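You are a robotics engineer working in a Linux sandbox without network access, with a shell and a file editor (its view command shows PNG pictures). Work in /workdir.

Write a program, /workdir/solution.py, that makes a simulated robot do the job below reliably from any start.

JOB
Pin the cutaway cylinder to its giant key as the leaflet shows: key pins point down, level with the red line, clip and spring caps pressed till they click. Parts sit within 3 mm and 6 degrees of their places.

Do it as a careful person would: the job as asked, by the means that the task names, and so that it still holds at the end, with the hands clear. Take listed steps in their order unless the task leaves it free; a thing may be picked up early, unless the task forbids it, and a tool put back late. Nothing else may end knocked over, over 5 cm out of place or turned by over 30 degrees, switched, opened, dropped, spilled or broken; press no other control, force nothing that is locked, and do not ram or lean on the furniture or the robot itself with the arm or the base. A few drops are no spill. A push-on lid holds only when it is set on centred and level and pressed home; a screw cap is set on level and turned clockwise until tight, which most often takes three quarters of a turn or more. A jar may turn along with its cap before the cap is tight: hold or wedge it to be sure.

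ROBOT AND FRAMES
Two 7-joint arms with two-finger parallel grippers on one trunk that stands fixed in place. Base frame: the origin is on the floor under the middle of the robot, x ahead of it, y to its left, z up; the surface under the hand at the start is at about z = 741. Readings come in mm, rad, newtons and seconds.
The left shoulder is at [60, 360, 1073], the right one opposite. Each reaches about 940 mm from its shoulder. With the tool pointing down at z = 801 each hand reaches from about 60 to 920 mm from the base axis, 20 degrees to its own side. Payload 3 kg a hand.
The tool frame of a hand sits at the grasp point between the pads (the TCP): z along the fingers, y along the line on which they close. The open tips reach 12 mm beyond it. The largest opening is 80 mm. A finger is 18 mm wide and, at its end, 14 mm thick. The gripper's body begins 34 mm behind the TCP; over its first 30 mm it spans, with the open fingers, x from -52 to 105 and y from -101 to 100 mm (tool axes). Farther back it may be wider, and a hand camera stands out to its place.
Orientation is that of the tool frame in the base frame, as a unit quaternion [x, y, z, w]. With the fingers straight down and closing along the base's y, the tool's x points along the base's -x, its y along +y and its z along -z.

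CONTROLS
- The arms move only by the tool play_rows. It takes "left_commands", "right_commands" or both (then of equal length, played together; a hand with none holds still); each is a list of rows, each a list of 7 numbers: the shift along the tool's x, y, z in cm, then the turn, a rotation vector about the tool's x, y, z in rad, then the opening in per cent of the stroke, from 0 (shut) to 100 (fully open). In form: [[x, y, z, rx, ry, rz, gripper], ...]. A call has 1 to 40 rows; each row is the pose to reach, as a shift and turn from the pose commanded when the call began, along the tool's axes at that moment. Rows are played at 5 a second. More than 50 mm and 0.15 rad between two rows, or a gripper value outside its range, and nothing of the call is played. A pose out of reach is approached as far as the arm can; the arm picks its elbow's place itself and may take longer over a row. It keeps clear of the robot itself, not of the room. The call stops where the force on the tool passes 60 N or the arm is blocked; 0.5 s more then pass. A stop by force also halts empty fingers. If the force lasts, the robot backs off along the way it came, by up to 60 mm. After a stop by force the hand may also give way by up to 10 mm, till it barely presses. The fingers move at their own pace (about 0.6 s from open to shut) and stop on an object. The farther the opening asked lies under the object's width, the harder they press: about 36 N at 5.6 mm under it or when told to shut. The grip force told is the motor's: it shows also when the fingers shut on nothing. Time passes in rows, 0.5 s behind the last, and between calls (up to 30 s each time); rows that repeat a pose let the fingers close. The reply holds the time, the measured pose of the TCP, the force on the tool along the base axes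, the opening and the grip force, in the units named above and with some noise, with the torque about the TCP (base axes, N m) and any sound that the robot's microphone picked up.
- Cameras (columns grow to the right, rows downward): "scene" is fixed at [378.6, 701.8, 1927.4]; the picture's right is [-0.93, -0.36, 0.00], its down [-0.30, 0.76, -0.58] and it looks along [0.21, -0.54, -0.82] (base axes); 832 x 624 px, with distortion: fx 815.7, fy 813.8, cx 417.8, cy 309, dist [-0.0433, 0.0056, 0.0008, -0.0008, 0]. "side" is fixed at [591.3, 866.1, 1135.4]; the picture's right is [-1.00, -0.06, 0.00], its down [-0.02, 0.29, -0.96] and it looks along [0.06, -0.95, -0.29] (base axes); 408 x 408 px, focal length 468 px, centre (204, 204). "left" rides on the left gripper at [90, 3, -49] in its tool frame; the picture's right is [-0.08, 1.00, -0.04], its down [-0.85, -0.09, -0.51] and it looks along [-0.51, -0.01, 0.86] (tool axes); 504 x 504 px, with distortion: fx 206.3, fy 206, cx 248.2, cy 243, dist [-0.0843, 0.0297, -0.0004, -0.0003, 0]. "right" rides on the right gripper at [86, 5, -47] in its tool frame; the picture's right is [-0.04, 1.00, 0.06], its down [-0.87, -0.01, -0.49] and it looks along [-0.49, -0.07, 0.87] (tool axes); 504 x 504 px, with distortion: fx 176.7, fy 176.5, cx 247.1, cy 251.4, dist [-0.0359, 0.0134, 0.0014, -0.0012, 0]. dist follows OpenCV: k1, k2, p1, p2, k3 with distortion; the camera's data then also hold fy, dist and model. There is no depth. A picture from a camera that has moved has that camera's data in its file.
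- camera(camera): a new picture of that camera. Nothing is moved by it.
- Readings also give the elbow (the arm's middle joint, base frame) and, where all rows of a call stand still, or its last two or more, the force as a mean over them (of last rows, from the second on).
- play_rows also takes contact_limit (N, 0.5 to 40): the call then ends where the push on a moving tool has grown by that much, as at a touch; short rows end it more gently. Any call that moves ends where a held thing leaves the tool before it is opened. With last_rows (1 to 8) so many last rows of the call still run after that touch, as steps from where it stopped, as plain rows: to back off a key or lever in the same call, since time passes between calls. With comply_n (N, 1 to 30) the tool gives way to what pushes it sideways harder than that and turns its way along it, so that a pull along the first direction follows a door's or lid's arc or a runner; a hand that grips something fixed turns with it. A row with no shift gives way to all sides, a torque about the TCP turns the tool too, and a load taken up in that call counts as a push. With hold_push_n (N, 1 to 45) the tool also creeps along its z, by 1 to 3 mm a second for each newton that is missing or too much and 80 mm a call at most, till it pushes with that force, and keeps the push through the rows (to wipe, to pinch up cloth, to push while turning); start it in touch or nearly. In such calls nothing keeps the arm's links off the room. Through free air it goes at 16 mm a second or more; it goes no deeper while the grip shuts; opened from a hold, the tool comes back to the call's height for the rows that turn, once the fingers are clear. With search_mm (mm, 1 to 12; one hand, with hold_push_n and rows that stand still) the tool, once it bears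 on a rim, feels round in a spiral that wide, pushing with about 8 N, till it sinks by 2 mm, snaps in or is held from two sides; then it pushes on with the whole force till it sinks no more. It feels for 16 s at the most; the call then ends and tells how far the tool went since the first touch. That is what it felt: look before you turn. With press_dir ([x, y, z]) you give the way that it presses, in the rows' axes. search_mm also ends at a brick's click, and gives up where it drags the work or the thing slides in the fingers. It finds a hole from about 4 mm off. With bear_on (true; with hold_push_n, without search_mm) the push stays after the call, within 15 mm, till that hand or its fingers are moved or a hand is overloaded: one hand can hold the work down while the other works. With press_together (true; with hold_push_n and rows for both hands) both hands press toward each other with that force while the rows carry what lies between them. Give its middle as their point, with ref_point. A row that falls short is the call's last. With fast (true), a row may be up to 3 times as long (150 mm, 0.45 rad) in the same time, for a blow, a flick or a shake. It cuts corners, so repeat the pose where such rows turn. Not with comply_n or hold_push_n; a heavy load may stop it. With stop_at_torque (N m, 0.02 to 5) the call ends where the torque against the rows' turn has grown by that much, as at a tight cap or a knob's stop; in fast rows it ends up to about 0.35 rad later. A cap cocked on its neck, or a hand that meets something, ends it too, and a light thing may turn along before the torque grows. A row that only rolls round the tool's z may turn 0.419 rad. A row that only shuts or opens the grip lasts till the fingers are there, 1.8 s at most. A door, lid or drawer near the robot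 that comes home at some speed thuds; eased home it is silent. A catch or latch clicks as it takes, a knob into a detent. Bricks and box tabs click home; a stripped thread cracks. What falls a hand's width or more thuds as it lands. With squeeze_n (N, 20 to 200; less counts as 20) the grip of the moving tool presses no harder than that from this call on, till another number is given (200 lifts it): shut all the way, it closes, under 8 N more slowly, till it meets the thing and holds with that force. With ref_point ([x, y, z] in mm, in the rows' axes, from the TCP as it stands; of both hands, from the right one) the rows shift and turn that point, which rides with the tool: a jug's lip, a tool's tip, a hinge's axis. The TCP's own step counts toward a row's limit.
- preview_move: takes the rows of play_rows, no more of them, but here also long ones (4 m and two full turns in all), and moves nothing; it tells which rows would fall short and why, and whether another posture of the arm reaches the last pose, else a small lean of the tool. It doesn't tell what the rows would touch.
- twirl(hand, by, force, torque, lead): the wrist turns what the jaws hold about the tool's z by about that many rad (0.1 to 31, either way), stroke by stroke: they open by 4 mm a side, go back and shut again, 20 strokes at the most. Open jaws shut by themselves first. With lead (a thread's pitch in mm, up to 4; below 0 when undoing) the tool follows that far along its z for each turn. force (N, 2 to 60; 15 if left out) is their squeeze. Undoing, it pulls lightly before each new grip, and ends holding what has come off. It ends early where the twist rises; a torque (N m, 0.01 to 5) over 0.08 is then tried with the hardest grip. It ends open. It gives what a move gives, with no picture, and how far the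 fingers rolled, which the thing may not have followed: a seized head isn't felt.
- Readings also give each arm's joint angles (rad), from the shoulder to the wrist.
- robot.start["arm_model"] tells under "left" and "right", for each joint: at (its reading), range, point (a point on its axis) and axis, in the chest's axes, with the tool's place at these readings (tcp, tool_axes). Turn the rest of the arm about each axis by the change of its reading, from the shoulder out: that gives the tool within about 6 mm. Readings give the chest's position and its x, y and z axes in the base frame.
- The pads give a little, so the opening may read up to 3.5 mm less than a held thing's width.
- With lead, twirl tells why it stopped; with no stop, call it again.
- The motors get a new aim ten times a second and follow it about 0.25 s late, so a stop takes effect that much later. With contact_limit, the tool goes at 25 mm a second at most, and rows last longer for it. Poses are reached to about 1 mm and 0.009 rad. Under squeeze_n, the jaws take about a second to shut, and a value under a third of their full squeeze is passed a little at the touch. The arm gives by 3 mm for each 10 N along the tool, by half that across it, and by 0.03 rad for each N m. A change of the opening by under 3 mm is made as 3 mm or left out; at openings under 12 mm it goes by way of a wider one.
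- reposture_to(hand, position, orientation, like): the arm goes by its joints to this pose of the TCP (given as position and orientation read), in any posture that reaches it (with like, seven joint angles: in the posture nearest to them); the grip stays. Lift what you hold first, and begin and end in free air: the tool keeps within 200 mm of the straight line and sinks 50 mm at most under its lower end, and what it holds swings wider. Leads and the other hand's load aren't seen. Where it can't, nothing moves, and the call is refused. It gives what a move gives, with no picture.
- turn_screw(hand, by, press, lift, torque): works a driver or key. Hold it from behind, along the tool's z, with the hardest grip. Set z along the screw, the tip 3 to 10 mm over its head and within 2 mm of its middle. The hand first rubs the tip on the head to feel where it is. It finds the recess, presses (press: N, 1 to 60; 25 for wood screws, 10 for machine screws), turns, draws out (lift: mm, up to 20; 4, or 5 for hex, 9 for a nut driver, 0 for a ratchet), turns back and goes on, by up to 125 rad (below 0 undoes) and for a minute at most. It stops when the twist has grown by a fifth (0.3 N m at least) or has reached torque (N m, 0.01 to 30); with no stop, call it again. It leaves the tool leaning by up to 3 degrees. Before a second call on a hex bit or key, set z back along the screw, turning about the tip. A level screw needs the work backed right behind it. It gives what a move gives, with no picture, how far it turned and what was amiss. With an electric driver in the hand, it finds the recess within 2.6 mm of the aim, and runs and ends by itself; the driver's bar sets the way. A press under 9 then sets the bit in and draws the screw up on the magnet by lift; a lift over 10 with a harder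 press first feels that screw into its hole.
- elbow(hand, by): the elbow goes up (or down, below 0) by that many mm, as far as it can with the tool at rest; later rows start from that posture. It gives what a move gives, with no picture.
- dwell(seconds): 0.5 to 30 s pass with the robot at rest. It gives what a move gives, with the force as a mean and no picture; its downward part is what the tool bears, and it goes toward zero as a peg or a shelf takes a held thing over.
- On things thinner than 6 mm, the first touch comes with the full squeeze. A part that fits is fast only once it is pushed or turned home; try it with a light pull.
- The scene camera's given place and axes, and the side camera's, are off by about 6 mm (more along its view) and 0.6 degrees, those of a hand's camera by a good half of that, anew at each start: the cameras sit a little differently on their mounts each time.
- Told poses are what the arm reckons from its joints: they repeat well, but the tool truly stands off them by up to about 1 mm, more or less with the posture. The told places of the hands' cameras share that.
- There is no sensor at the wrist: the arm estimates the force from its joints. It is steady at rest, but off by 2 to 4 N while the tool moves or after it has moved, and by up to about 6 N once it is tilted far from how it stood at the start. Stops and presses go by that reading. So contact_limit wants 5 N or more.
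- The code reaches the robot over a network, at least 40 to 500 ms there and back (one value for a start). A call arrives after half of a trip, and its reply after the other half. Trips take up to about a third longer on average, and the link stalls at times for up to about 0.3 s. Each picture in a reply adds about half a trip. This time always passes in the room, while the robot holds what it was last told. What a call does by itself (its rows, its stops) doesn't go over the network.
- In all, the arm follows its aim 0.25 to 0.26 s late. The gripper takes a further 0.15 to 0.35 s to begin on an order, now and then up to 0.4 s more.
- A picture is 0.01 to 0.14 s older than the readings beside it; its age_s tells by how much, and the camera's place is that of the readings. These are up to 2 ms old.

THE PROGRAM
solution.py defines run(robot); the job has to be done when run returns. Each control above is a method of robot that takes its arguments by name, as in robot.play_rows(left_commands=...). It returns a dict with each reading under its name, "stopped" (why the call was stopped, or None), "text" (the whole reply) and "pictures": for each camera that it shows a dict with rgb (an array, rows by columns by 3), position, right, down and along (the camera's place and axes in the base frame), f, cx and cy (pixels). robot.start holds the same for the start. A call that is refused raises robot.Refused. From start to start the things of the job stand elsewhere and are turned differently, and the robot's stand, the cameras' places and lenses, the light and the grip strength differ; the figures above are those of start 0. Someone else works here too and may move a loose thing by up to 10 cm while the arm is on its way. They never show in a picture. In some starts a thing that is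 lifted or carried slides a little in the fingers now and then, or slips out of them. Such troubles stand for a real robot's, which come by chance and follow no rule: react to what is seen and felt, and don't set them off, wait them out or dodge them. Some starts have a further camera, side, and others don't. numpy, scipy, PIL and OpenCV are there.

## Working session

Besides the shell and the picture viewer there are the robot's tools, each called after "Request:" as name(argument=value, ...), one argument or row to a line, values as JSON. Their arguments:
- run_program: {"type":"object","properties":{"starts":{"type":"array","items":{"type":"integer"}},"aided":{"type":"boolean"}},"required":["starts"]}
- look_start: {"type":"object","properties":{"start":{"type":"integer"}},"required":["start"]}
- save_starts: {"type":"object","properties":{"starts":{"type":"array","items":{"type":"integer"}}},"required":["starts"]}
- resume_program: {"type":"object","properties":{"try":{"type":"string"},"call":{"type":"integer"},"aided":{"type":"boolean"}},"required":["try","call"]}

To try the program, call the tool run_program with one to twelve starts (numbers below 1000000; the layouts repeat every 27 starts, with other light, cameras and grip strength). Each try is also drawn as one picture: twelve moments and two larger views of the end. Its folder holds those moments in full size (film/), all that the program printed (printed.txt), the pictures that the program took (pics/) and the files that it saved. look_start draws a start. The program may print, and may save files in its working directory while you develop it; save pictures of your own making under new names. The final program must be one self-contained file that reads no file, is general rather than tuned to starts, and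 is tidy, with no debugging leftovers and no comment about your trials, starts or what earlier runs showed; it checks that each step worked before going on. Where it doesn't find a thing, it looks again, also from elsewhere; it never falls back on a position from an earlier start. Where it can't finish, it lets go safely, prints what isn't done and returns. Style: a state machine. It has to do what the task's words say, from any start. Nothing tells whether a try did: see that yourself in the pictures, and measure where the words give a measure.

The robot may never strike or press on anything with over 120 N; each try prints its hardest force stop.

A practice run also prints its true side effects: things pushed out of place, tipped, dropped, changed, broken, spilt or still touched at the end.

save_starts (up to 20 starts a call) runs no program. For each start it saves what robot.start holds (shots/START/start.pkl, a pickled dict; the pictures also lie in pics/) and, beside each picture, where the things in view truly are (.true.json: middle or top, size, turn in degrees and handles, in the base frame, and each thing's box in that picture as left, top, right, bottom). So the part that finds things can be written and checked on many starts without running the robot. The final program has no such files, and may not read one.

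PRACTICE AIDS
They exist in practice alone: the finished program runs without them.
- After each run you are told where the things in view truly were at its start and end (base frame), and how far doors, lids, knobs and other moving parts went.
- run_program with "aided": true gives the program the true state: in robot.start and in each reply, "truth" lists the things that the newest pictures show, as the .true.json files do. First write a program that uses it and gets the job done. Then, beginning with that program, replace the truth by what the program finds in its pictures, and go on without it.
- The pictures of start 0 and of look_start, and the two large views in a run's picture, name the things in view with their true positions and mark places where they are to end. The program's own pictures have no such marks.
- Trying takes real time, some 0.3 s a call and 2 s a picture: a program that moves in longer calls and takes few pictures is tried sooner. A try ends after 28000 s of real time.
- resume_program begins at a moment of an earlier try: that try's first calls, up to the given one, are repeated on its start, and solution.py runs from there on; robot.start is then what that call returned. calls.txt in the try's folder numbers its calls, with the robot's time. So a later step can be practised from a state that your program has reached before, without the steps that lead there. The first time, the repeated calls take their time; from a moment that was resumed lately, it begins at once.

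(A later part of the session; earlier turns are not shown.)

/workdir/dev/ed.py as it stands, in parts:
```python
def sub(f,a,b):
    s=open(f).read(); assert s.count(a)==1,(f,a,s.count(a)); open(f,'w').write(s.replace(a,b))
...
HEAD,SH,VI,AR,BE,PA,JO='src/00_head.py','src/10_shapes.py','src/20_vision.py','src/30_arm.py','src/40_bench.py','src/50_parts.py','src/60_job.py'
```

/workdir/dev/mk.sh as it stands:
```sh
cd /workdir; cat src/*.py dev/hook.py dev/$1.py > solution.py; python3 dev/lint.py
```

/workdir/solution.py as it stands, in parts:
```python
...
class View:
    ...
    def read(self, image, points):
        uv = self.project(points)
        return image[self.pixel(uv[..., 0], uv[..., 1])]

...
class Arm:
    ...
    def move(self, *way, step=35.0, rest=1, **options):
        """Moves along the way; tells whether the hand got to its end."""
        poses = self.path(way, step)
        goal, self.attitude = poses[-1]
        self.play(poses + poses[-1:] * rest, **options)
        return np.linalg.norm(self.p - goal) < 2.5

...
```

```bash
cd /workdir && cat src/40_bench.py src/60_job.py; cat dev/ed.py dev/lint.py
```

```text
# ---------------------------------------------------------------- the bench

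class Bench:
    """The two arms, the cylinder as each of them sees it, and what stands around it."""

    def __init__(self, robot):
        self.robot = robot
        readings = dict(robot.start)
        self.left, self.right = Arm(robot, "left", readings), Arm(robot, "right", readings)
        self.left.other, self.right.other = self.right, self.left
        self.arms = {"left": self.left, "right": self.right}
        self.housing, self.recorded = {}, {}
        self.fixtures, self.parts = [], []

    def look(self, arm):
        picture = self.robot.camera(camera=arm.side)["pictures"][arm.side]
        return View(picture, arm.mount, {a.side: (a.p, a.R, a.width) for a in self.arms.values()})

    def look_from(self, arm, place, yaw, lean):
        """Takes a picture with the open hand at a pose given in the cylinder's frame."""
        H = self.housing[arm]
        R = attitude(H.yaw + yaw, lean)
        arm.opening = 80
        arm.move((arm.within_reach(H.p + H.R @ place, R), R))
        return self.look(arm)

    def way(self, arm, p, R, load=None):
        """Up, across just above the cylinder, and down to the pose."""
        points = hand_bulk(80) if load is None else np.vstack([hand_bulk(80), load.placed(load.shape.skin(4))])
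        hang = -min((points @ axes[2]).min() for axes in (arm.aim_R, R))
        height = max(self.housing[arm].at(z=TOP + CAP_HEAD + 10)[2] + hang, p[2])
        if np.linalg.norm((p - arm.aim)[:2]) < 6 and np.linalg.norm(rotvec(R.T @ arm.aim_R)) < 0.06:
            height = max(arm.aim[2], p[2])
        return np.r_[arm.aim[:2], max(height, arm.aim[2])], (np.r_[p[:2], height], R), p

    def travel(self, arm, p, R, load=None):
        up, across, down = self.way(arm, p, R, load)
        arm.move(up, across, step=28)
        if not arm.move(down, step=5, contact_limit=14):
            arm.move(across, step=10)
            raise Blocked

    def rise(self, arm):
        """Draws the hand back along its fingers till it is above everything."""
        fingers = arm.aim_R[:, 2]
        arm.move(arm.aim + fingers * max(960 - arm.aim[2], 0) / fingers[2])

    def park(self, arm):
        place, R = np.array([560.0, arm.sign * 360, 990]), attitude(0, 15)
        if np.linalg.norm(arm.p - place) > 10:
            self.rise(arm)
            arm.move((place, R), step=40)
            arm.unwind(place, R)

    def find_housing(self, arm):
        for place, yaw in (((640, 20, 990), 0), ((600, 120, 1020), -20), ((600, -80, 1020), 20)):
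            arm.move((np.multiply(place, (1, arm.sign, 1)), attitude(arm.sign * yaw, 10)))
            self.housing[arm] = H = Body(housing_shape(), [750, 0, 741])
            shifts, turns = grid(span(120, 3), span(180, 3), span(12, 12)), [turn(Z, a) for a in span(16, 4)]
            if note("housing", search([self.look(arm)], H, shifts, turns, most=100)) > 0.4 and self.calibrate(arm):
                return True
        return False

    def calibrate(self, arm):
        """Fits the cylinder and the camera's mount together, to five views and the finger pads."""
        k, H = arm.sign, self.housing[arm]
        views = [self.look_from(arm, (x, k * y, z), -k * yaw, lean) for x, y, z, yaw, lean in (
            (-25, 20, 185, -20, 12), (-65, 0, 135, 0, 35), (-20, -25, 180, 15, 12),
            (-5, 70, 180, 50, 8), (-10, 135, 135, 75, 25))]
        mean = View({**views[-1].picture, "rgb": np.mean([v.picture["rgb"] for v in views], 0)}, arm.mount, {})
        pads = Body(hand_shape(arm.width), arm.p, arm.R)
        arm.mount[:] = 0
        search([mean], pads, grid(span(10, 1), span(10, 1), span(10, 1)))
        mount, fits = np.r_[(arm.p - pads.p) @ mean.axes, 0, 0, 0], []
        for scale in 1 + span(0.06, 0.02):
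            arm.mount[:], pads = mount, pads.moved(arm.p)
            guess = Body(H.shape, H.at(z=SHEAR * (1 - scale)), H.R, scale)
            search(views, guess, grid(span(16, 2), span(10, 2), span(16, 2)), [turn(Z, a) for a in span(4.5, 1.5)],
                   blur=2.0, most=120)
            fit([*views, mean], {guess: (10, 10, 10, 0, 0, 3, 0.04), pads: (0,) * 6}, reaches=(6, 4, 3, 2, 1.5, 1.5),
                calibrate=True, only={mean: [pads], **{v: [guess] for v in views}})
            fits.append((guess, pads, arm.mount.copy()))
        H, pads, arm.mount[:] = max(note("fits", fits), key=lambda f: f[0].support)
        self.housing[arm] = H
        note("calib", (H.p, H.yaw, H.scale, H.support, pads.support, arm.mount[:3]))
        return H.support > 0.65 and pads.support > 0.5

    def find_rack(self, arm, x, y, height):
        """Looks for a rack round that place; gives it, the views, and how like each kind its five parts are."""
        H = self.housing[arm]
        for back, up, side, wide in ((18, 100, 35, 10), (-10, 125, 55, 40), (-20, 150, 25, 110)):
            views = [self.look_from(arm, (x + back, y + k * side, up), -k * 12, 12 if x < 50 else 18)
                     for k in (arm.sign, -arm.sign)]
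            rack = Body(rack_shape(height), H.p + H.R @ [x, y, height * H.scale], H.R, H.scale)
            for half, step in ((wide, 1), (1.5, 0.5)):
                shifts = grid(span(half, step), span(half, step), [0])
                pins = [(kind, Body(pin_shape(kind), rack.at(*racked(slot, kind, height)), rack.R, rack.scale))
                        for slot in range(5) for kind in LENGTH]
                scores = np.array([matches(views, pin, shifts, [rack]) for _, pin in pins])
                total = scores.reshape(5, len(LENGTH), -1).max(1).sum(0) + matches(views, rack, shifts)
                rack.p = rack.p + rack.R @ shifts[total.argmax()]
            face = grid(span(3, 1.5), span(3, 1.5), [0, -2])
            likeness = (scores.max(1) - [2 * off_colour(views, pin.p + face, kind) for kind, pin in pins]).reshape(5, -1)
            if np.median(note("rack", likeness.max(1))) > 0.18:
                return rack, views, likeness
        return None

    def overview(self, arm):
        self.park(arm.other)
        self.park(arm)
        return [self.look_from(arm, (x, arm.sign * y, 230), arm.sign * yaw, 0)
                for x, y, yaw in ((70, 210, -90), (-60, 40, 0), (-60, 270, 0), (-50, 520, 0))]

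    def changes(self, arm, part):
        """Places where something coloured like the part has turned up, each with how clearly it has."""
        relief = part.relief(arm, leaflet=400)
        points = relief.frame.placed(grid(np.arange(-225, 260, 3), span(750, 3), [0]))
        points += np.outer(7 - relief.room(points), Z)
        explained = [part.first, *(b for q in self.parts if q.done for b in (q.first, q.body))]
        explained = np.vstack([body.placed(body.shape.skin(2)) for body in explained])
        total, count = np.zeros((2, len(points)))
        for view, earlier in zip(self.overview(arm), self.recorded[arm]):
            open_to_doubt = np.ones(view.valid.shape, np.float32)
            open_to_doubt[view.pixel(*view.project(explained).T)] = 0
            signs = (0.1 + view.change(earlier)) * (0.15 + view.likeness(part.kind))
            signs = cv2.GaussianBlur(signs * cv2.erode(open_to_doubt, None, iterations=2), (0, 0), 3)
            seen = view.sees(points, relief.bodies)
            total += seen * np.sqrt(view.read(signs, points))
            count += seen
        scores = total / (count + 0.7)
        for _ in range(4):
            best = scores.argmax()
            if scores[best] > 0.3:
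                yield points[best], scores[best]
            scores[np.linalg.norm(points - points[best], axis=1) < 25] = 0


# ---------------------------------------------------------------- the job

# The racks' places in the kit, where each is looked for first: hand, x, y and height.
RACKS = (("left", -60, 248, 18), ("left", 25, 248, 14.6), ("right", 85, -271.5, 21.8))

# For each state, the next one when it has worked and when it has not. A slip leads to "review".
STATES = {
    "survey": ("record", "survey"),
    "record": ("choose", "record"),
    "choose": ("locate", "stop"),
    "locate": ("pick", "seek"),
    "pick": ("align", "seek"),
    "align": ("insert", "lay_down"),
    "insert": ("press", "align"),
    "press": ("check", "seek"),
    "check": ("record", "seek"),
    "review": ("press", "seek"),
    "seek": ("plan", "stop"),
    "plan": ("pick", "gather"),
    "gather": ("lay_down", "seek"),
    "lay_down": ("seek", "lay_down"),
}
MOST_VISITS = 8


class Job:
    def __init__(self, robot):
        self.bench, self.refused = Bench(robot), robot.Refused
        self.part = self.key = None
        self.visits = Counter()

    def survey(self):
        """Finds the cylinder and the racks, and tells the fifteen pins and caps apart."""
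        bench, racks = self.bench, []
        for arm in (bench.right, bench.left):
            bench.park(arm.other)
            if not bench.find_housing(arm):
                return False
            for side, *place in RACKS:
                if side == arm.side:
                    found = bench.find_rack(arm, *place)
                    if found is None:
                        return False
                    racks.append((arm, place[2], *found))
        wanted = [*KEY_PINS, *["driver", "cap"] * 5]
        likeness = np.vstack([rack[-1] for rack in racks])[:, [list(LENGTH).index(kind) for kind in wanted]]
        kinds = np.array(wanted)[linear_sum_assignment(-likeness)[1]].reshape(-1, 5).tolist()
        pins = []
        for (arm, height, rack, views, _), row in zip(racks, kinds):
            filled = Body(Shape(1.5), rack.p, rack.R, rack.scale)
            tops = [racked(slot, kind, height) for slot, kind in enumerate(row)]
            for kind, top in zip(row, tops):
                filled.shape.pin(kind, top)
            fit(views, {filled: (2, 2, 0.3, 0, 0, 0.5)}, [rack])
            rack.p, rack.R = filled.p, filled.R
            note("rack", (row, filled.support, bench.housing[arm].local(rack.p), rack.yaw - bench.housing[arm].yaw))
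            bench.fixtures.append(rack)
            for kind, top in zip(row, tops):
                body = Body(pin_shape(kind), rack.at(*top), rack.R, rack.scale)
                pins.append((Cap if kind == "cap" else Pin)(bench, kind, arm, body, rack))
        self.key = Key(bench)
        bench.parts = [Clip(bench), self.key, *sorted(pins, key=lambda pin: {"driver": 1, "cap": 2}.get(pin.kind, 0))]
        return True

    def record(self):
        """Pictures the table at the outset and once the key is in, so that a part that falls shows up as a change."""
        if self.part in (None, self.key):
            self.bench.recorded = {arm: self.bench.overview(arm) for arm in self.bench.arms.values()}
        return True

    def choose(self):
        """Takes the next part in the leaflet's order; False once all are in."""
        if self.part:
            self.part.done = True
        self.visits.clear()
        self.part = part = next((part for part in self.bench.parts if not part.done), None)
        if isinstance(part, Pin):
            if part.kind in KEY_PINS:
                part.bore = BORES[self.key.cuts.index(part.kind)]
            else:
                taken = [other.bore for other in self.bench.parts if other.kind == part.kind]
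                part.bore = max((y for y in BORES if y not in taken), key=lambda y: y * part.arm.sign)
        return part is not None

    def step(self, state):
        """Carries out a state and gives the next one."""
        worked, failed = STATES[state]
        if state == "seek" and self.part.arm.holding:
            return "lay_down"
        action = getattr(self if hasattr(self, state) else self.part, state)
        try:
            return worked if note_state(self, state, action) else failed
        except (Blocked, self.refused):
            return failed
        except Slipped:
            return "review"

    def run(self):
        state = "survey"
        while state != "stop" and self.visits[state] < MOST_VISITS:
            self.visits[state] += 1
            state = self.step(state)
        self.finish()

    def finish(self):
        """Lets go of what is still held, takes the hands clear, and reports."""
        if self.part and self.part.arm.holding:
            self.step("lay_down")
        for arm in sorted(self.bench.arms.values(), key=lambda arm: arm.p[0]):
            with suppress(Blocked, Slipped, self.refused):
                self.bench.park(arm)
        missing = [part.name for part in self.bench.parts if not part.done]
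        if not self.bench.parts:
            print("Nothing is done: the cylinder and its racks were not found.")
        elif missing:
            print("Not done: " + ", ".join(missing) + ".")
        else:
            print("All done.")
def sub(f,a,b):
    s=open(f).read(); assert s.count(a)==1,(f,a,s.count(a)); open(f,'w').write(s.replace(a,b))
def cut(f,a,b,new):
    s=open(f).read(); assert s.count(a)==1,(f,a,s.count(a)); i=s.index(a); j=s.index(b,i+1) if b else len(s); open(f,'w').write(s[:i]+new+s[j:])
HEAD,SH,VI,AR,BE,PA,JO='src/00_head.py','src/10_shapes.py','src/20_vision.py','src/30_arm.py','src/40_bench.py','src/50_parts.py','src/60_job.py'
import dis,builtins,sys,re
src=open('/workdir/solution.py').read();code=compile(src,'solution.py','exec');g={};exec(code,g)
def walk(c):
    for i in dis.get_instructions(c):
        if i.opname=='LOAD_GLOBAL' and i.argval not in g and not hasattr(builtins,i.argval): print('UNDEFINED',i.argval,c.co_name)
    for k in c.co_consts:
        if hasattr(k,'co_code'): walk(k)
walk(code)
```

```bash
cd /workdir && sed -n 1,330p src/50_parts.py
```

```text
# ---------------------------------------------------------------- the parts

# body is the part with its axes turned as the fingers will hold it.
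Grip = namedtuple("Grip", "p R opening widths body merit", defaults=[0.0])
Find = namedtuple("Find", "score arm body")


class Part:
    """A part of the kit. Its methods named in STATES are the steps of its fitting; each tells whether it worked."""

    slide = 9

    def __init__(self, bench, kind, name, arm, body):
        self.bench, self.kind, self.name, self.arm, self.body = bench, kind, name, arm, body
        self.first = body.moved()
        self.grip = self.held = None
        self.misses, self.found_at, self.done = [], [], False

    @property
    def H(self):
        return self.bench.housing[self.arm]

    @property
    def watcher(self):
        return self.arm.other

    def relief(self, arm, leaflet):
        """What stands round the part; the leaflet is behind the racks, and no nearer than x = leaflet."""
        others = [part.body for part in self.bench.parts if part is not self]
        return Relief(self.bench.housing[arm], [*self.bench.fixtures, *others], max(leaflet, 138))

    def seek(self):
        """Looks closely where the part last was, then wherever the table's pictures have changed."""
        finds, changes = [], [self.bench.changes(arm, self) for arm in (self.arm, self.watcher)]
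        for place, clearness in itertools.chain([(self.body.middle, 0.5)], *changes):
            find = self.inspect(place)
            if find.score > 0.33 and np.linalg.norm((find.body.middle - place)[:2]) > 20:
                find = self.inspect(find.body.middle)
            tried = sum(np.linalg.norm(earlier - find.body.middle) < 4 for earlier in self.found_at)
            finds.append(find._replace(score=find.score + 0.2 * (clearness - 0.5) - 0.05 * tried))
            if finds[-1].score > 0.52:
                break
        best = max(finds, key=lambda find: find.score)
        _, self.arm, self.body = best
        self.found_at.append(self.body.middle)
        return best.score > 0.35

    def inspect(self, place):
        """Looks at the place from three sides with the nearer hand, and fits the part there."""
        bench = self.bench
        x, y, _ = self.H.local(place)
        arm = self.arm if y * self.arm.sign > -70 else self.watcher
        bench.park(arm.other)
        bench.park(arm)
        relief, poses, views = self.relief(arm, x + 15), [], []
        outward = np.cross(unit((place - arm.shoulder) * [1, 1, 0]), Z)
        for heading in range(-150, 61, 30):
            for lean in range(0, 31, 6):
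                R = turn(outward, lean) @ attitude(arm.sign * heading, 0)
                p = place + R @ [-25, 0, -50]
                p = p + Z * max(0, 15 - relief.room(arm.bulk(p, R, 80)).min())
                if arm.can_reach(p, R):
                    sight = np.linspace(place + 4 * Z, p + R @ [88, 4, -48], 40)[3:]
                    poses.append((relief.room(sight).min() > 0, p, R))
                    break
        poses = [pose for pose in poses if pose[0]] or poses
        for i in sorted({0, len(poses) // 2, len(poses) - 1} if poses else ()):
            with suppress(Blocked):
                arm.opening = 80
                bench.travel(arm, *poses[i][1:])
                views.append(bench.look(arm))
        body = self.body.moved()
        score = recognise(views, body, self.kind, place, relief) if len(views) > 1 else 0.0
        note("inspect", (self.H.local(place), len(views), score, self.H.local(body.middle), body.R[:, 2] @ self.H.R))
        return Find(score, arm, body)

    def choose_grip(self, grips):
        """Takes the best grip that the arm can get to, shunning those that have failed."""
        def merit(grip):
            return grip.merit - 3 * sum(np.linalg.norm(rotvec(grip.R.T @ miss.R)) < 0.3
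                                        and np.linalg.norm(grip.p - miss.p) < 15 for miss in self.misses)

        grips = sorted(grips, key=merit, reverse=True)
        while grips:
            self.grip = grip = grips[0]
            note("grip", (len(grips), self.H.local(grip.p), self.arm.heading(grip.R) - self.H.yaw, np.degrees(np.arcsin(-grip.R[2, 0])), grip.opening, grip.merit))
            if self.arm.can_follow(*self.bench.way(self.arm, grip.p, grip.R)):
                return True
            grips = [other for other in grips if np.linalg.norm(rotvec(other.R.T @ grip.R)) > 0.04]
        return False

    def plan(self):
        """Chooses a grip from which the part can go straight to its place."""
        arm, grips = self.arm, []
        relief = self.relief(arm, self.H.local(self.body.p)[0] + 15)
        for body, p, R, lean, least_contact in self.holds():
            if R[2, 2] > -0.63 or not arm.can_reach(p, R):
                continue
            for spare, margin in ((11, 4), (6, 0)):
                opening = self.thickness + spare
                raised = p + Z * max(0, 0.3 - relief.room(arm.bulk(p, R, opening + margin)).min())
                line = (body.placed(np.outer(np.arange(*self.grip_length, 0.25), Z)) - raised) @ R
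                contact = 0.25 * np.sum(on_pad(line) > 0)
                if contact >= least_contact:
                    merit = min(contact, 10) + margin / 2 - 0.12 * lean - 0.01 * abs(arm.heading(R) - self.H.yaw)
                    grips.append(Grip(raised, R, opening, (self.thickness,) * 2, body, merit))
        return self.choose_grip(grips)

    def gather(self):
        """Takes hold of the part in whatever way there is room for, to lay it down in the open."""
        arm, body = self.arm, self.body
        middle, axis = body.middle, body.R[:, 2]
        relief, skin = self.relief(arm, self.H.local(middle)[0] + 15), body.placed(body.shape.skin(1)) - middle
        _, column, count = np.unique(np.rint(skin[:, :2] / 2), axis=0, return_inverse=True, return_counts=True)
        waist = middle + np.transpose([np.bincount(column.ravel(), values) / count for values in skin.T])

        def grip(heading, ahead, aside, lean, spare):
            forward, side, _ = turn(Z, heading).T
            distance = abs(skin @ forward - ahead)
            band = skin[distance < distance.min() + FINGER_HALF + 4] @ side
            tip = middle + ahead * forward + ((band.min() + band.max()) / 2 + aside) * side - 8 * Z
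            R, opening = attitude(heading, lean), np.ptp(band) + spare + 2 * abs(aside)
            p = tip - R @ [FINGER_HALF * lean / 45, 0, FINGER_TIP]
            p = p + Z * max(0, 0.3 - relief.room(arm.bulk(p, R, min(opening, 80))).min())
            depth = np.sort(on_pad((waist - p) @ R))[-16]
            skew = np.interp(abs(axis @ side), (0, 0.5, 0.7, 0.97, 1), (0, 1.2, 3, 3, 1.2))
            merit = min(depth, 5) - skew - 0.02 * abs(lean) - 0.2 * abs(ahead) - 0.08 * abs(aside) + spare / 6
            if depth < 1 or opening > 80 or not arm.can_reach(p, R, FULL_REACH):
                merit = min(depth, 1) - max(arm.stretch(p, R) - FULL_REACH, opening - 80, 0) - 100
            return Grip(p, R, opening, (PIN_R, np.ptp(band) + 4), body, merit)

        grips = []
        for heading in range(0, 360, 60):
            bounds = (heading, heading + 60), (-18, 18), (-28, 28), (-55, 33), (6, 14)
            grips.append(grip(*differential_evolution(lambda x: -grip(*x).merit, bounds, maxiter=25, popsize=8,
                                                      tol=0, polish=False, seed=0).x))
        return self.choose_grip([g for g in grips if g.merit > -50]) and self.pick()

    def pick(self):
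        """Grips the part and lifts it; backs off open if it isn't there or doesn't come with a light pull."""
        arm, (p, R, opening, widths, self.body, _) = self.arm, self.grip
        self.misses.append(self.grip)
        arm.opening = opening
        self.bench.travel(arm, p + 25 * Z, R)
        arm.settle(p + 25 * Z, 0.8)
        if arm.move(p, step=4, contact_limit=12):
            arm.settle(p, 0.5, [Z])
            if arm.grip(*np.multiply(widths, self.body.scale)):
                self.held = Body(self.body.shape, (self.body.p - arm.p) @ R * [1, 0, 1], R.T @ self.body.R,
                                 self.body.scale, arm.side)
                if self.lift():
                    self.misses.pop()
                    return True
            arm.set_opening(opening)
        arm.move(p + 45 * Z, step=5, contact_limit=20)
        return False

    def lift(self):
        return self.arm.move(self.grip.p + 38 * Z, step=5, contact_limit=15)

    def resting_pose(self):
        """The hand's pose for laying the part on the free table, turned so that its top can be gripped."""
        arm, relief, poses = self.arm, self.relief(self.arm, 0), []
        axis = unit(self.held.R[:, 2] * [1, abs(self.held.R[1, 2]) > 0.8, 1])
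        lean = np.degrees(np.arcsin(-arm.aim_R[2, 0]))
        if arm.aim_R[2] @ axis < -0.75:
            lean = -45 if lean > -15 else 20
        for heading in range(-200, 61, 5):
            R = attitude(arm.sign * heading, lean)
            p = self.H.at(-150, arm.sign * 20) - low_corner(R)
            easy = arm.can_reach(p, R) and R[:2, 2] @ unit((p - arm.shoulder)[:2]) > -0.25
            free = easy and relief.room(arm.bulk(p + [10, 0, 2], R, 50)).min() > 0
            poses.append((2 * free + R @ axis @ turn(Z, -arm.sign * 165) @ X, p, R))
        return max(poses, key=lambda pose: pose[0])[1:]

    def lay_down(self):
        arm, (p, R) = self.arm, self.resting_pose()
        self.bench.park(self.watcher)
        self.bench.travel(arm, p + 60 * Z, R, self.held)
        arm.move(p, step=4, contact_limit=7)
        self.body = self.body.moved(arm.p + R @ self.held.p, R @ self.held.R)
        arm.set_opening(arm.width + 6)
        arm.set_opening(arm.width + 10)
        arm.move(arm.aim + 45 * Z, step=8)
        return True

    def gauge(self, place, yaw, lean):
        """Measures with both cameras how the part sits in the fingers, where it may have slid.

        Gives the cylinder as these pictures show it, or None if they don't show the part.
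        """
        placed = [part.body for part in self.bench.parts if part is not self]
        across = np.round(abs(self.held.R[1]))
        for aside in ((0, 0, 0), (-15, -20 * self.arm.sign, 15)):
            views = [self.bench.look_from(self.watcher, np.add(place, aside), yaw, lean), self.bench.look(self.arm)]
            views[0].slack = 1.5
            slid, fits = self.held.moved(), []
            search(views, slid, grid(*(span(self.slide * (1 - a), 1) for a in across)),
                   [turn(across, a) for a in span(15, 1.5)], [self.H])
            for held, shift, angle in ((self.held.moved(), 0.3, 0.3), (slid, 1.4, 2)):
                fits.append((held, self.H.moved()))
                freedom = (*(0.1 + shift * (1 - across)), *(0.05 + angle * across))
                fit(views, {held: freedom, fits[-1][1]: (0.4, 0.4, 0.4, 0, 0, 0.1)}, placed)
            held, H = fits[int(slid.support > fits[0][0].support + 0.1)]
            note("gauge", (fits[0][0].support, slid.support, self.H.local(H.p), self.held.local(held.p), np.degrees(rotvec(self.held.R.T @ held.R))))
            if held.support > 0.33:
                self.held = held
                return H
        return None

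    def review(self):
        """Tells whether the part left the fingers right over its place, so that it may be in."""
        return np.linalg.norm((self.arm.p + self.arm.R @ self.held.p - self.seat())[:2]) < 6

    def push_home(self, top, R):
        """Presses with the shut fingertips till the part clicks; top is where its top belongs."""
        arm, home = self.arm, top - low_corner(R)
        arm.opening = 0
        for _ in range(2):
            arm.move((np.r_[home[:2], arm.aim[2]], R), home + 14 * Z, step=15, rest=2)
            arm.move(home + 5 * Z, step=3, contact_limit=10)
            for _ in range(6):
                arm.move(arm.aim - 7 * Z + arm.force * [0.15, 0.15, 0], step=1, rest=2, touching=True)
                if (arm.clicked and arm.force[2] > 12) or arm.force[2] > 46 or arm.p[2] < home[2] - 4:
                    break
            proud = note("proud", (arm.p[2] - home[2], arm.force))[0]
            arm.move(home + 25 * Z, step=10)
            if arm.clicked and abs(proud) < 2.8:
                return True
        return False

    def press(self):
        return True


class Clip(Part):
    HOME = (111, 220, 30.6)
    thickness, grip_length = 2 * CLIP_TAB, (CLIP_TOP - 14, CLIP_TOP)

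    def __init__(self, bench):
        H = bench.housing[bench.left]
        super().__init__(bench, "clip", "clip", bench.left, Body(clip_shape(), H.p + H.R @ self.HOME, H.R, H.scale))
        self.holder = Body(holder_shape(), self.body.p, H.R, H.scale)
        bench.fixtures.append(self.holder)

    @property
    def in_holder(self):
        return np.linalg.norm(self.body.p - self.first.p) < 15 and np.trace(self.first.R.T @ self.body.R) > 2.9

    @property
    def by_faces(self):
        return abs(self.held.R[1, 1]) > 0.7

    def seat(self):
        return self.H.at(0, GROOVE_Y, AXIS)

    def locate(self):
        self.bench.park(self.watcher)
        self.bench.rise(self.arm)
        clip, poses = self.first.moved(), (((80, 190, 125), 10, 20), ((80, 255, 115), -50, 30))
        views = [self.bench.look_from(self.arm, *pose) for pose in poses]
        score = search(views, clip, grid(span(10, 1), span(10, 1), span(4, 1)),
                       [turn(Y, a) for a in span(8, 4)], [self.holder])
        fit(views, {clip: (3, 3, 3, 0.3, 2, 0.3)}, [self.holder])
        note("clip", (score, clip.support, self.H.local(clip.p)))
        if score < 0.4 or clip.support < 0.45:
            return False
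        self.body = clip
        return self.plan()

    def seek(self):
        return (self.in_holder and self.locate()) or super().seek()

    def plan(self):
        """In its holder the clip is taken by its faces, with the fingers too close to straddle the cheeks."""
        if not self.in_holder:
            return super().plan()
        R = attitude(self.body.yaw, 30)
        self.grip = Grip(self.first.moved(self.body.p).at(-8.2, 0, 22) - R @ FAR_CORNER, R, 14, (5.2, 5.2), self.body)
        return True

    def holds(self):
        """Grips across the tab's edges, with the fingers no farther through than its face."""
        for half_turn, lean in itertools.product((0, 180), range(21, 48, 2)):
            body = self.body.moved(R=self.body.R @ turn(Z, half_turn))
            R = body.R @ attitude(-90, lean)
            if self.arm is self.bench.left and abs(R[2, 1]) < 0.2:
                yield body, body.at(0, -3.4, CLIP_TOP - 7) - R @ FAR_CORNER, R, lean, 1.0

    def pose(self, y, height, yaw=0):
        R = turn(Z, yaw) @ self.H.R @ self.held.R.T
        return self.H.at(0, y, AXIS + height) - R @ self.held.p, R

    def align(self):
        self.bench.travel(self.arm, *self.pose(GROOVE_Y, 112, -60 if self.by_faces else 30), self.held)
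        seen = self.gauge((-120, GROOVE_Y - 65, 135), 30, 33)
        self.bench.park(self.watcher)
        return seen is not None

    def insert(self):
        arm = self.arm
        arm.clicked = False
        p, R = self.pose(GROOVE_Y, 0)
        if self.by_faces:
            # The inner finger has to pass in front of the cylinder's cut face.
            overlap = self.H.local(p + R @ FAR_CORNER)[0] - CUT_X + 1.5
            self.held.p = self.held.p + max(0, overlap) * self.held.R @ X
        arm.move(self.pose(GROOVE_Y + 5, 112), self.pose(GROOVE_Y + 4, 70), step=15)
        for aside in (-0.3, -1.0, 0.4, -1.7, 1.1, -2.4, 1.8):
            if not arm.move(self.pose(GROOVE_Y + 3, 50), self.pose(GROOVE_Y + aside, 46), step=5, contact_limit=10):
                continue
            arm.settle(self.pose(GROOVE_Y + aside, 46)[0], axes=[Y])
            arm.move(self.pose(GROOVE_Y + aside, 22), step=3, contact_limit=6)
            if note("clip height", arm.p[2] - p[2]) < 25:
                arm.set_opening(arm.width + 12)
                arm.move(arm.aim - 40 * arm.R @ Z)
                return True
        arm.move(self.pose(GROOVE_Y + 5, 112), step=10)
        return False

    def press(self):
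        R = attitude(self.H.yaw - 90, 15)
        home = self.H.at(0, END + 1.2, AXIS + CLIP_TOP) - R @ FAR_CORNER
        self.body = self.body.moved(self.seat(), self.H.R)
        self.arm.opening = 0
        self.arm.move((home + 42 * Z + 15 * self.H.R @ Y, R))
        return self.push_home(home + low_corner(R), R)
```

```bash
cd /workdir && sed -n 331,600p src/50_parts.py
```

```text
    def check(self):
        self.arm.move(self.arm.aim + 25 * self.H.R @ Y)
        view = self.bench.look_from(self.arm, (-15, 135, 125), -75, 22)
        fit([view], {self.body: (1, 0.1, 1, 0, 5, 0)}, [self.H])
        note("clip seat", (self.body.support, self.H.local(self.body.p), np.degrees(rotvec(self.H.R.T @ self.body.R))))
        return self.body.support > 0.35


class Key(Part):
    HOME = (-80, -314, 35.6)
    slide = 30

    def __init__(self, bench):
        H = bench.housing[bench.right]
        super().__init__(bench, "key", "key", bench.right, Body(key_shape(), H.p + H.R @ self.HOME, H.R, H.scale))
        self.cradle = Body(cradle_shape(), self.body.p, H.R, H.scale)
        bench.fixtures.append(self.cradle)
        self.cuts = None

    def seat(self):
        return self.H.at(0, -END, KEYWAY_Z)

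    def measure(self, views, freedom):
        """Fits the key near its supposed pose, and reads from its cuts which pin goes where."""
        key, others = self.body, [self.cradle, self.H]
        score = search(views, key, grid(span(10, 1), span(10, 1), span(4, 1)), others=others)
        fit(views, {key: (3, 3, 3, *freedom)}, others)
        note("key", (score, key.support, self.H.local(key.p), np.degrees(rotvec(self.H.R.T @ key.R))))
        if score < 0.3 or key.support < 0.45:
            return False
        if self.cuts is None:
            near = grid([0], span(1, 0.5), span(1, 0.5))
            scores = {cuts: matches(views, Body(key_shape(cuts, outline=False), key.p, key.R, key.scale), near).max()
                      for cuts in itertools.permutations(KEY_PINS)}
            self.cuts = max(scores, key=scores.get)
            note("cuts", (self.cuts, sorted(scores.values())[-2:]))
            key.shape = key_shape(self.cuts)
        return True

    def locate(self):
        self.bench.park(self.watcher)
        poses = ((-75, -250, 130), 0, 8), ((-130, -250, 80), 0, 38), ((-90, -320, 110), 15, 15)
        if not self.measure([self.bench.look_from(self.arm, *pose) for pose in poses], (1, 0.3, 0.5)):
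            return False
        self.cradle.p = self.first.p = self.body.p
        return self.plan()

    def seek(self):
        """Looks for the key standing in its cradle, on the table or in the keyway."""
        H, views = self.H, []
        self.bench.park(self.watcher)
        self.bench.rise(self.arm)
        for poses in ((((-40, -230, 160), 0, 8), ((-110, -230, 120), 0, 30), ((-20, -320, 140), 60, 20)),
                      (((-30, -270, 100), 15, 20), ((-10, -250, 150), 140, -8), ((-20, -230, 150), -40, 10))):
            views += [self.bench.look_from(self.arm, *pose) for pose in poses]
            finds = []
            for (height, pitch), yaw in itertools.product(((self.HOME[2], 0), (25, -4), (KEYWAY_Z, 0)), span(16, 2)):
                key = self.body.moved(H.at(-40, -240, height), H.R @ turn(Z, yaw) @ turn(X, pitch))
                shifts = grid(span(120, 2.5), span(160, 4), [0]) @ H.R.T @ key.R
                finds.append(Find(search(views, key, shifts, blur=1.6, most=70), self.arm, key))
            keys = []
            for find, roll in itertools.product(sorted(finds, key=lambda find: find.score)[-5:], (0, 40)):
                keys.append(find.body.moved())
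                search(views, keys[-1], grid(*[span(8, 2)] * 3), [turn(Y, a) for a in span(roll, 10)], [self.cradle, H])
                fit(views, {keys[-1]: (3, 3, 3, 2, 3, 1.5)}, [self.cradle, H])
            self.body = max(keys, key=lambda key: key.support)
            if self.body.support > 0.6:
                return self.measure(views, (2, 3, 1.5))
        return False

    def plan(self):
        """The key is taken by its bow, above the cradle if it leans on that; the fingers set it upright."""
        key, pitch = self.body, np.degrees(self.body.R[2, 1])
        bow, R = key.at(0, -35, 4), attitude(key.yaw + 90, 30 + pitch)
        upright = turn(Z, key.yaw) @ turn(X, pitch)
        p = bow + Z * max(0, 1 - self.relief(self.arm, 0).room(self.arm.bulk(bow, R, 26)).min())
        self.grip = Grip(p, R, 26, (5, 5), key.moved(bow - upright @ key.local(bow), upright))
        return True

    def lift(self):
        return self.entered() or super().lift()

    def pose(self, depth, aside=0.0, up=0.0):
        R = self.H.R @ self.held.R.T
        return self.H.at(aside, depth - END - KEY_TIP, KEYWAY_Z + up) - R @ self.held.p, R

    def offset(self):
        """How far the key is aside of the keyway, into it, and above it."""
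        return (self.arm.p - self.pose(0)[0]) @ self.H.R / self.H.scale

    def entered(self):
        aside, depth, up = self.offset()
        return depth > 5 and np.hypot(aside, up) < 10

    def align(self):
        if self.entered():
            return True
        aside, depth, _ = self.offset()
        self.arm.move(self.pose(min(depth, -20), aside, 25), self.pose(-20, 0, 25), self.pose(-20, 0, 15), step=20)
        seen = self.gauge((-105, -100, 115), -22, 32)
        self.bench.park(self.watcher)
        return seen is not None

    def insert(self):
        arm = self.arm
        for aside in (0, 0.7, -0.7, 1.4, -1.4, 2.1, -2.1, 2.8, -2.8):
            if not self.entered():
                arm.move(self.pose(-5, aside), step=4)
                arm.settle(self.pose(-5, aside)[0], axes=(X, Z))
                arm.move(self.pose(9, aside), step=1.5, contact_limit=7)
        if not self.entered():
            return False
        for depth, limit in ((max(self.offset()[1], 70), 12), (KEY_TIP + 6, 12), (KEY_TIP + 6, 25), (KEY_TIP + 8, 40)):
            arm.move(self.pose(depth), step=5, contact_limit=limit)
            if note("key depth", self.offset()[1]) > KEY_TIP - limit / 7:
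                return self.let_go()
        arm.move(self.pose(-20), step=8)
        return False

    def let_go(self):
        self.arm.set_opening(24)
        self.arm.move(self.arm.aim - 60 * self.arm.R @ Z, step=15)
        return True

    def resting_pose(self):
        R = self.first.R @ self.held.R.T
        return self.first.at(z=-3) - R @ self.held.p, R

    def lay_down(self):
        return self.let_go() if self.entered() else super().lay_down()

    def check(self):
        view = self.bench.look_from(self.arm, (-60, -100, 135), 10, 25)
        self.body = key = self.body.moved(self.seat(), self.H.R)
        search([view], key, grid([0], np.arange(-12, 2, 0.5), span(1, 0.5)), others=[self.H])
        fit([view], {key: (0.1, 2, 1, 1, 0, 0)}, [self.H])
        note("key seat", (key.support, key.local(self.seat())))
        return key.support > 0.3 and key.local(self.seat())[1] < 2.5


class Pin(Part):
    """A key pin or a driver pin."""

    FEELERS = ((0, 0), (-1, 0), (1, 0), (0, -1), (0, 1), (-2, 0), (2, 0), (-1, 1), (1, -1), (1, 1), (-1, -1))
    thickness, finger_gap = 2 * PIN_R, 1.5

    def __init__(self, bench, kind, arm, body, rack):
        name = {"cap": "spring cap", "driver": "driver pin"}.get(kind, f"{kind} key pin")
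        super().__init__(bench, kind, name, arm, body)
        self.rack, self.length, self.point = rack, LENGTH[kind], PIN_POINT * (kind in KEY_PINS)
        self.grip_length = (-CAP_HEAD if kind == "cap" else self.point - self.length, -0.5)
        self.bore = self.mouth = None

    def seat(self):
        return self.H.at(0, self.bore, SHEAR + self.length * (self.kind == "driver"))

    def locate(self):
        self.bench.park(self.watcher)
        if not self.plan():
            return False
        self.arm.opening = 50
        self.bench.travel(self.arm, self.grip.p + 55 * Z, self.grip.R)
        near = grid(span(2, 0.5), span(2, 0.5), [0])
        return note("there", matches([self.bench.look(self.arm)], self.body, near, [self.rack]).max()) > 0.15

    def holds(self):
        """Grips across the top end, with every lean to the pin at which the hand reaches the bore."""
        arm, body = self.arm, self.body
        axis, upright = body.R[:, 2], body.R[2, 2] > 0.98
        if upright:
            yaws = (0, 13, -13, 35, 50, 60, 70, 90, -35, -60)
            bodies = [body.moved(R=turn(Z, self.H.yaw - arm.sign * yaw)) for yaw in yaws]
        else:
            side = unit(np.cross(Z, axis) + 1e-6 * Y)
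            bodies = [body.moved(R=np.c_[np.cross(y, axis), y, axis]) for y in (side, -side)]
            if self.kind == "driver":
                bodies += [b.moved(b.at(z=-self.length), b.R @ turn(Y, 180)) for b in bodies]
        for body, lean in itertools.product(bodies, range(3, 48, 2)):
            if arm.can_reach(self.H.at(0, self.bore, TOP + 12), attitude(self.H.yaw - arm.sign * 60, lean - 3)):
                depth = min(self.length - self.point - 11, 14, -self.grip_length[0]) + lean / 15
                p = body.p - body.R[:, 2] * (depth + low_corner(attitude(0, lean))[2])
                yield body, p, body.R @ attitude(0, lean), lean, 1.0 if upright else 4.0

    def pose(self, height, aside=(0, 0)):
        """The hand's pose that holds the part upright with its lower end this high over the bore."""
        steep = self.held.R[2, 2] < -0.8
        upright = turn(Z, self.H.yaw - self.arm.sign * (60 if steep else 52))
        R = upright @ self.held.R.T
        return self.mouth + upright @ [*aside, height] - R @ self.held.at(z=-self.length), R

    def watching(self):
        return (-104, self.bore - self.arm.sign * 60, 125), self.arm.sign * 30, 35

    def align(self):
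        self.mouth = self.H.at(0, self.bore, TOP)
        self.bench.travel(self.arm, *self.pose(18), self.held)
        seen = self.gauge(*self.watching())
        if seen:
            self.mouth = seen.at(0, self.bore, TOP)
        return seen is not None and self.held.R[2, 2] < -0.55

    def insert(self):
        arm = self.arm
        arm.clicked = False
        level, R = self.pose(0)
        deepest = self.mouth[2] + self.finger_gap - (level + low_corner(R))[2]
        entry = max(-5 - self.point, deepest)
        for aside in self.FEELERS:
            arm.move(self.pose(2, aside), step=5)
            arm.settle(self.pose(2, aside)[0])
            arm.move(self.pose(entry, aside), step=1.5, contact_limit=10)
            if note("entry", (aside, (arm.p - level) @ R @ self.held.R))[1][2] < entry + 2.2:
                arm.move(self.pose(deepest, aside), step=4, contact_limit=12)
                note("deep", (arm.p[2] - level[2], deepest))
                self.body = self.body.moved(self.mouth + 14 * Z, self.H.R)
                arm.set_opening(arm.width + 7)
                arm.move(arm.aim + 30 * Z, step=10)
                return True
        return False

    def check(self):
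        """In the bore's slot, the pin's colour has to end at the height where its top belongs."""
        top = self.bench.housing[self.watcher].placed(self.H.local(self.seat()) / self.H.scale)
        patches = [top + grid([-6], y + span(1, 1), side * np.arange(3, 7.5)) @ self.H.R.T
                   for y, side in ((0, -1), (0, 1), (9, 1))]
        # Brass tinges even an empty slot red and yellow.
        least = 0.21 if self.kind in ("red", "yellow") else 0.07
        place, yaw, lean = self.watching()
        for back in (0, 25):
            view = self.bench.look_from(self.watcher, place - back * X, yaw, lean)
            below, above, wall = (np.median(view.colours(patch), 0) for patch in patches)
            if note("colour", (below - above) / wall @ unit(np.subtract(TINT[self.kind], 1 / 3)) - least) > 0:
                self.body = self.body.moved(self.seat(), self.H.R)
                return True
        return False


class Cap(Pin):
    thickness, finger_gap = 2 * CAP_R, 5.5

    def seat(self):
        return self.H.at(0, self.bore, TOP + CAP_HEAD)

    def press(self):
        for lean in range(5, 40):
            R = attitude(self.H.yaw - self.arm.sign * 60, lean)
            if self.arm.can_reach(self.seat() - low_corner(R) - 30 * Z, R):
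                break
        return self.push_home(self.seat(), R)

    def check(self):
        self.body = self.body.moved(self.seat(), self.H.R)
        view = self.bench.look_from(self.watcher, *self.watching())
        return note("cap seat", matches([view], self.body, grid(*[span(2.5, 0.5)] * 3), [self.H]).max()) > 0.15
```

```bash
cd /workdir && python3 - <<'E'
exec(open('dev/ed.py').read())
sub(PA,"""        arm.opening = 0
        for _ in range(2):
            arm.move((np.r_[home""","""        arm.opening = 0
        for _ in range(3):
            arm.move((np.r_[home""")
E
sh dev/mk.sh full && wc -l solution.py && ls runs | tail -5 && df -h /workdir | tail -1
```

```text
1773 solution.py
029_start137
029_start138
029_start139
029_start140
029_start141
/dev/vda        252G   12G   70G  15% /
```

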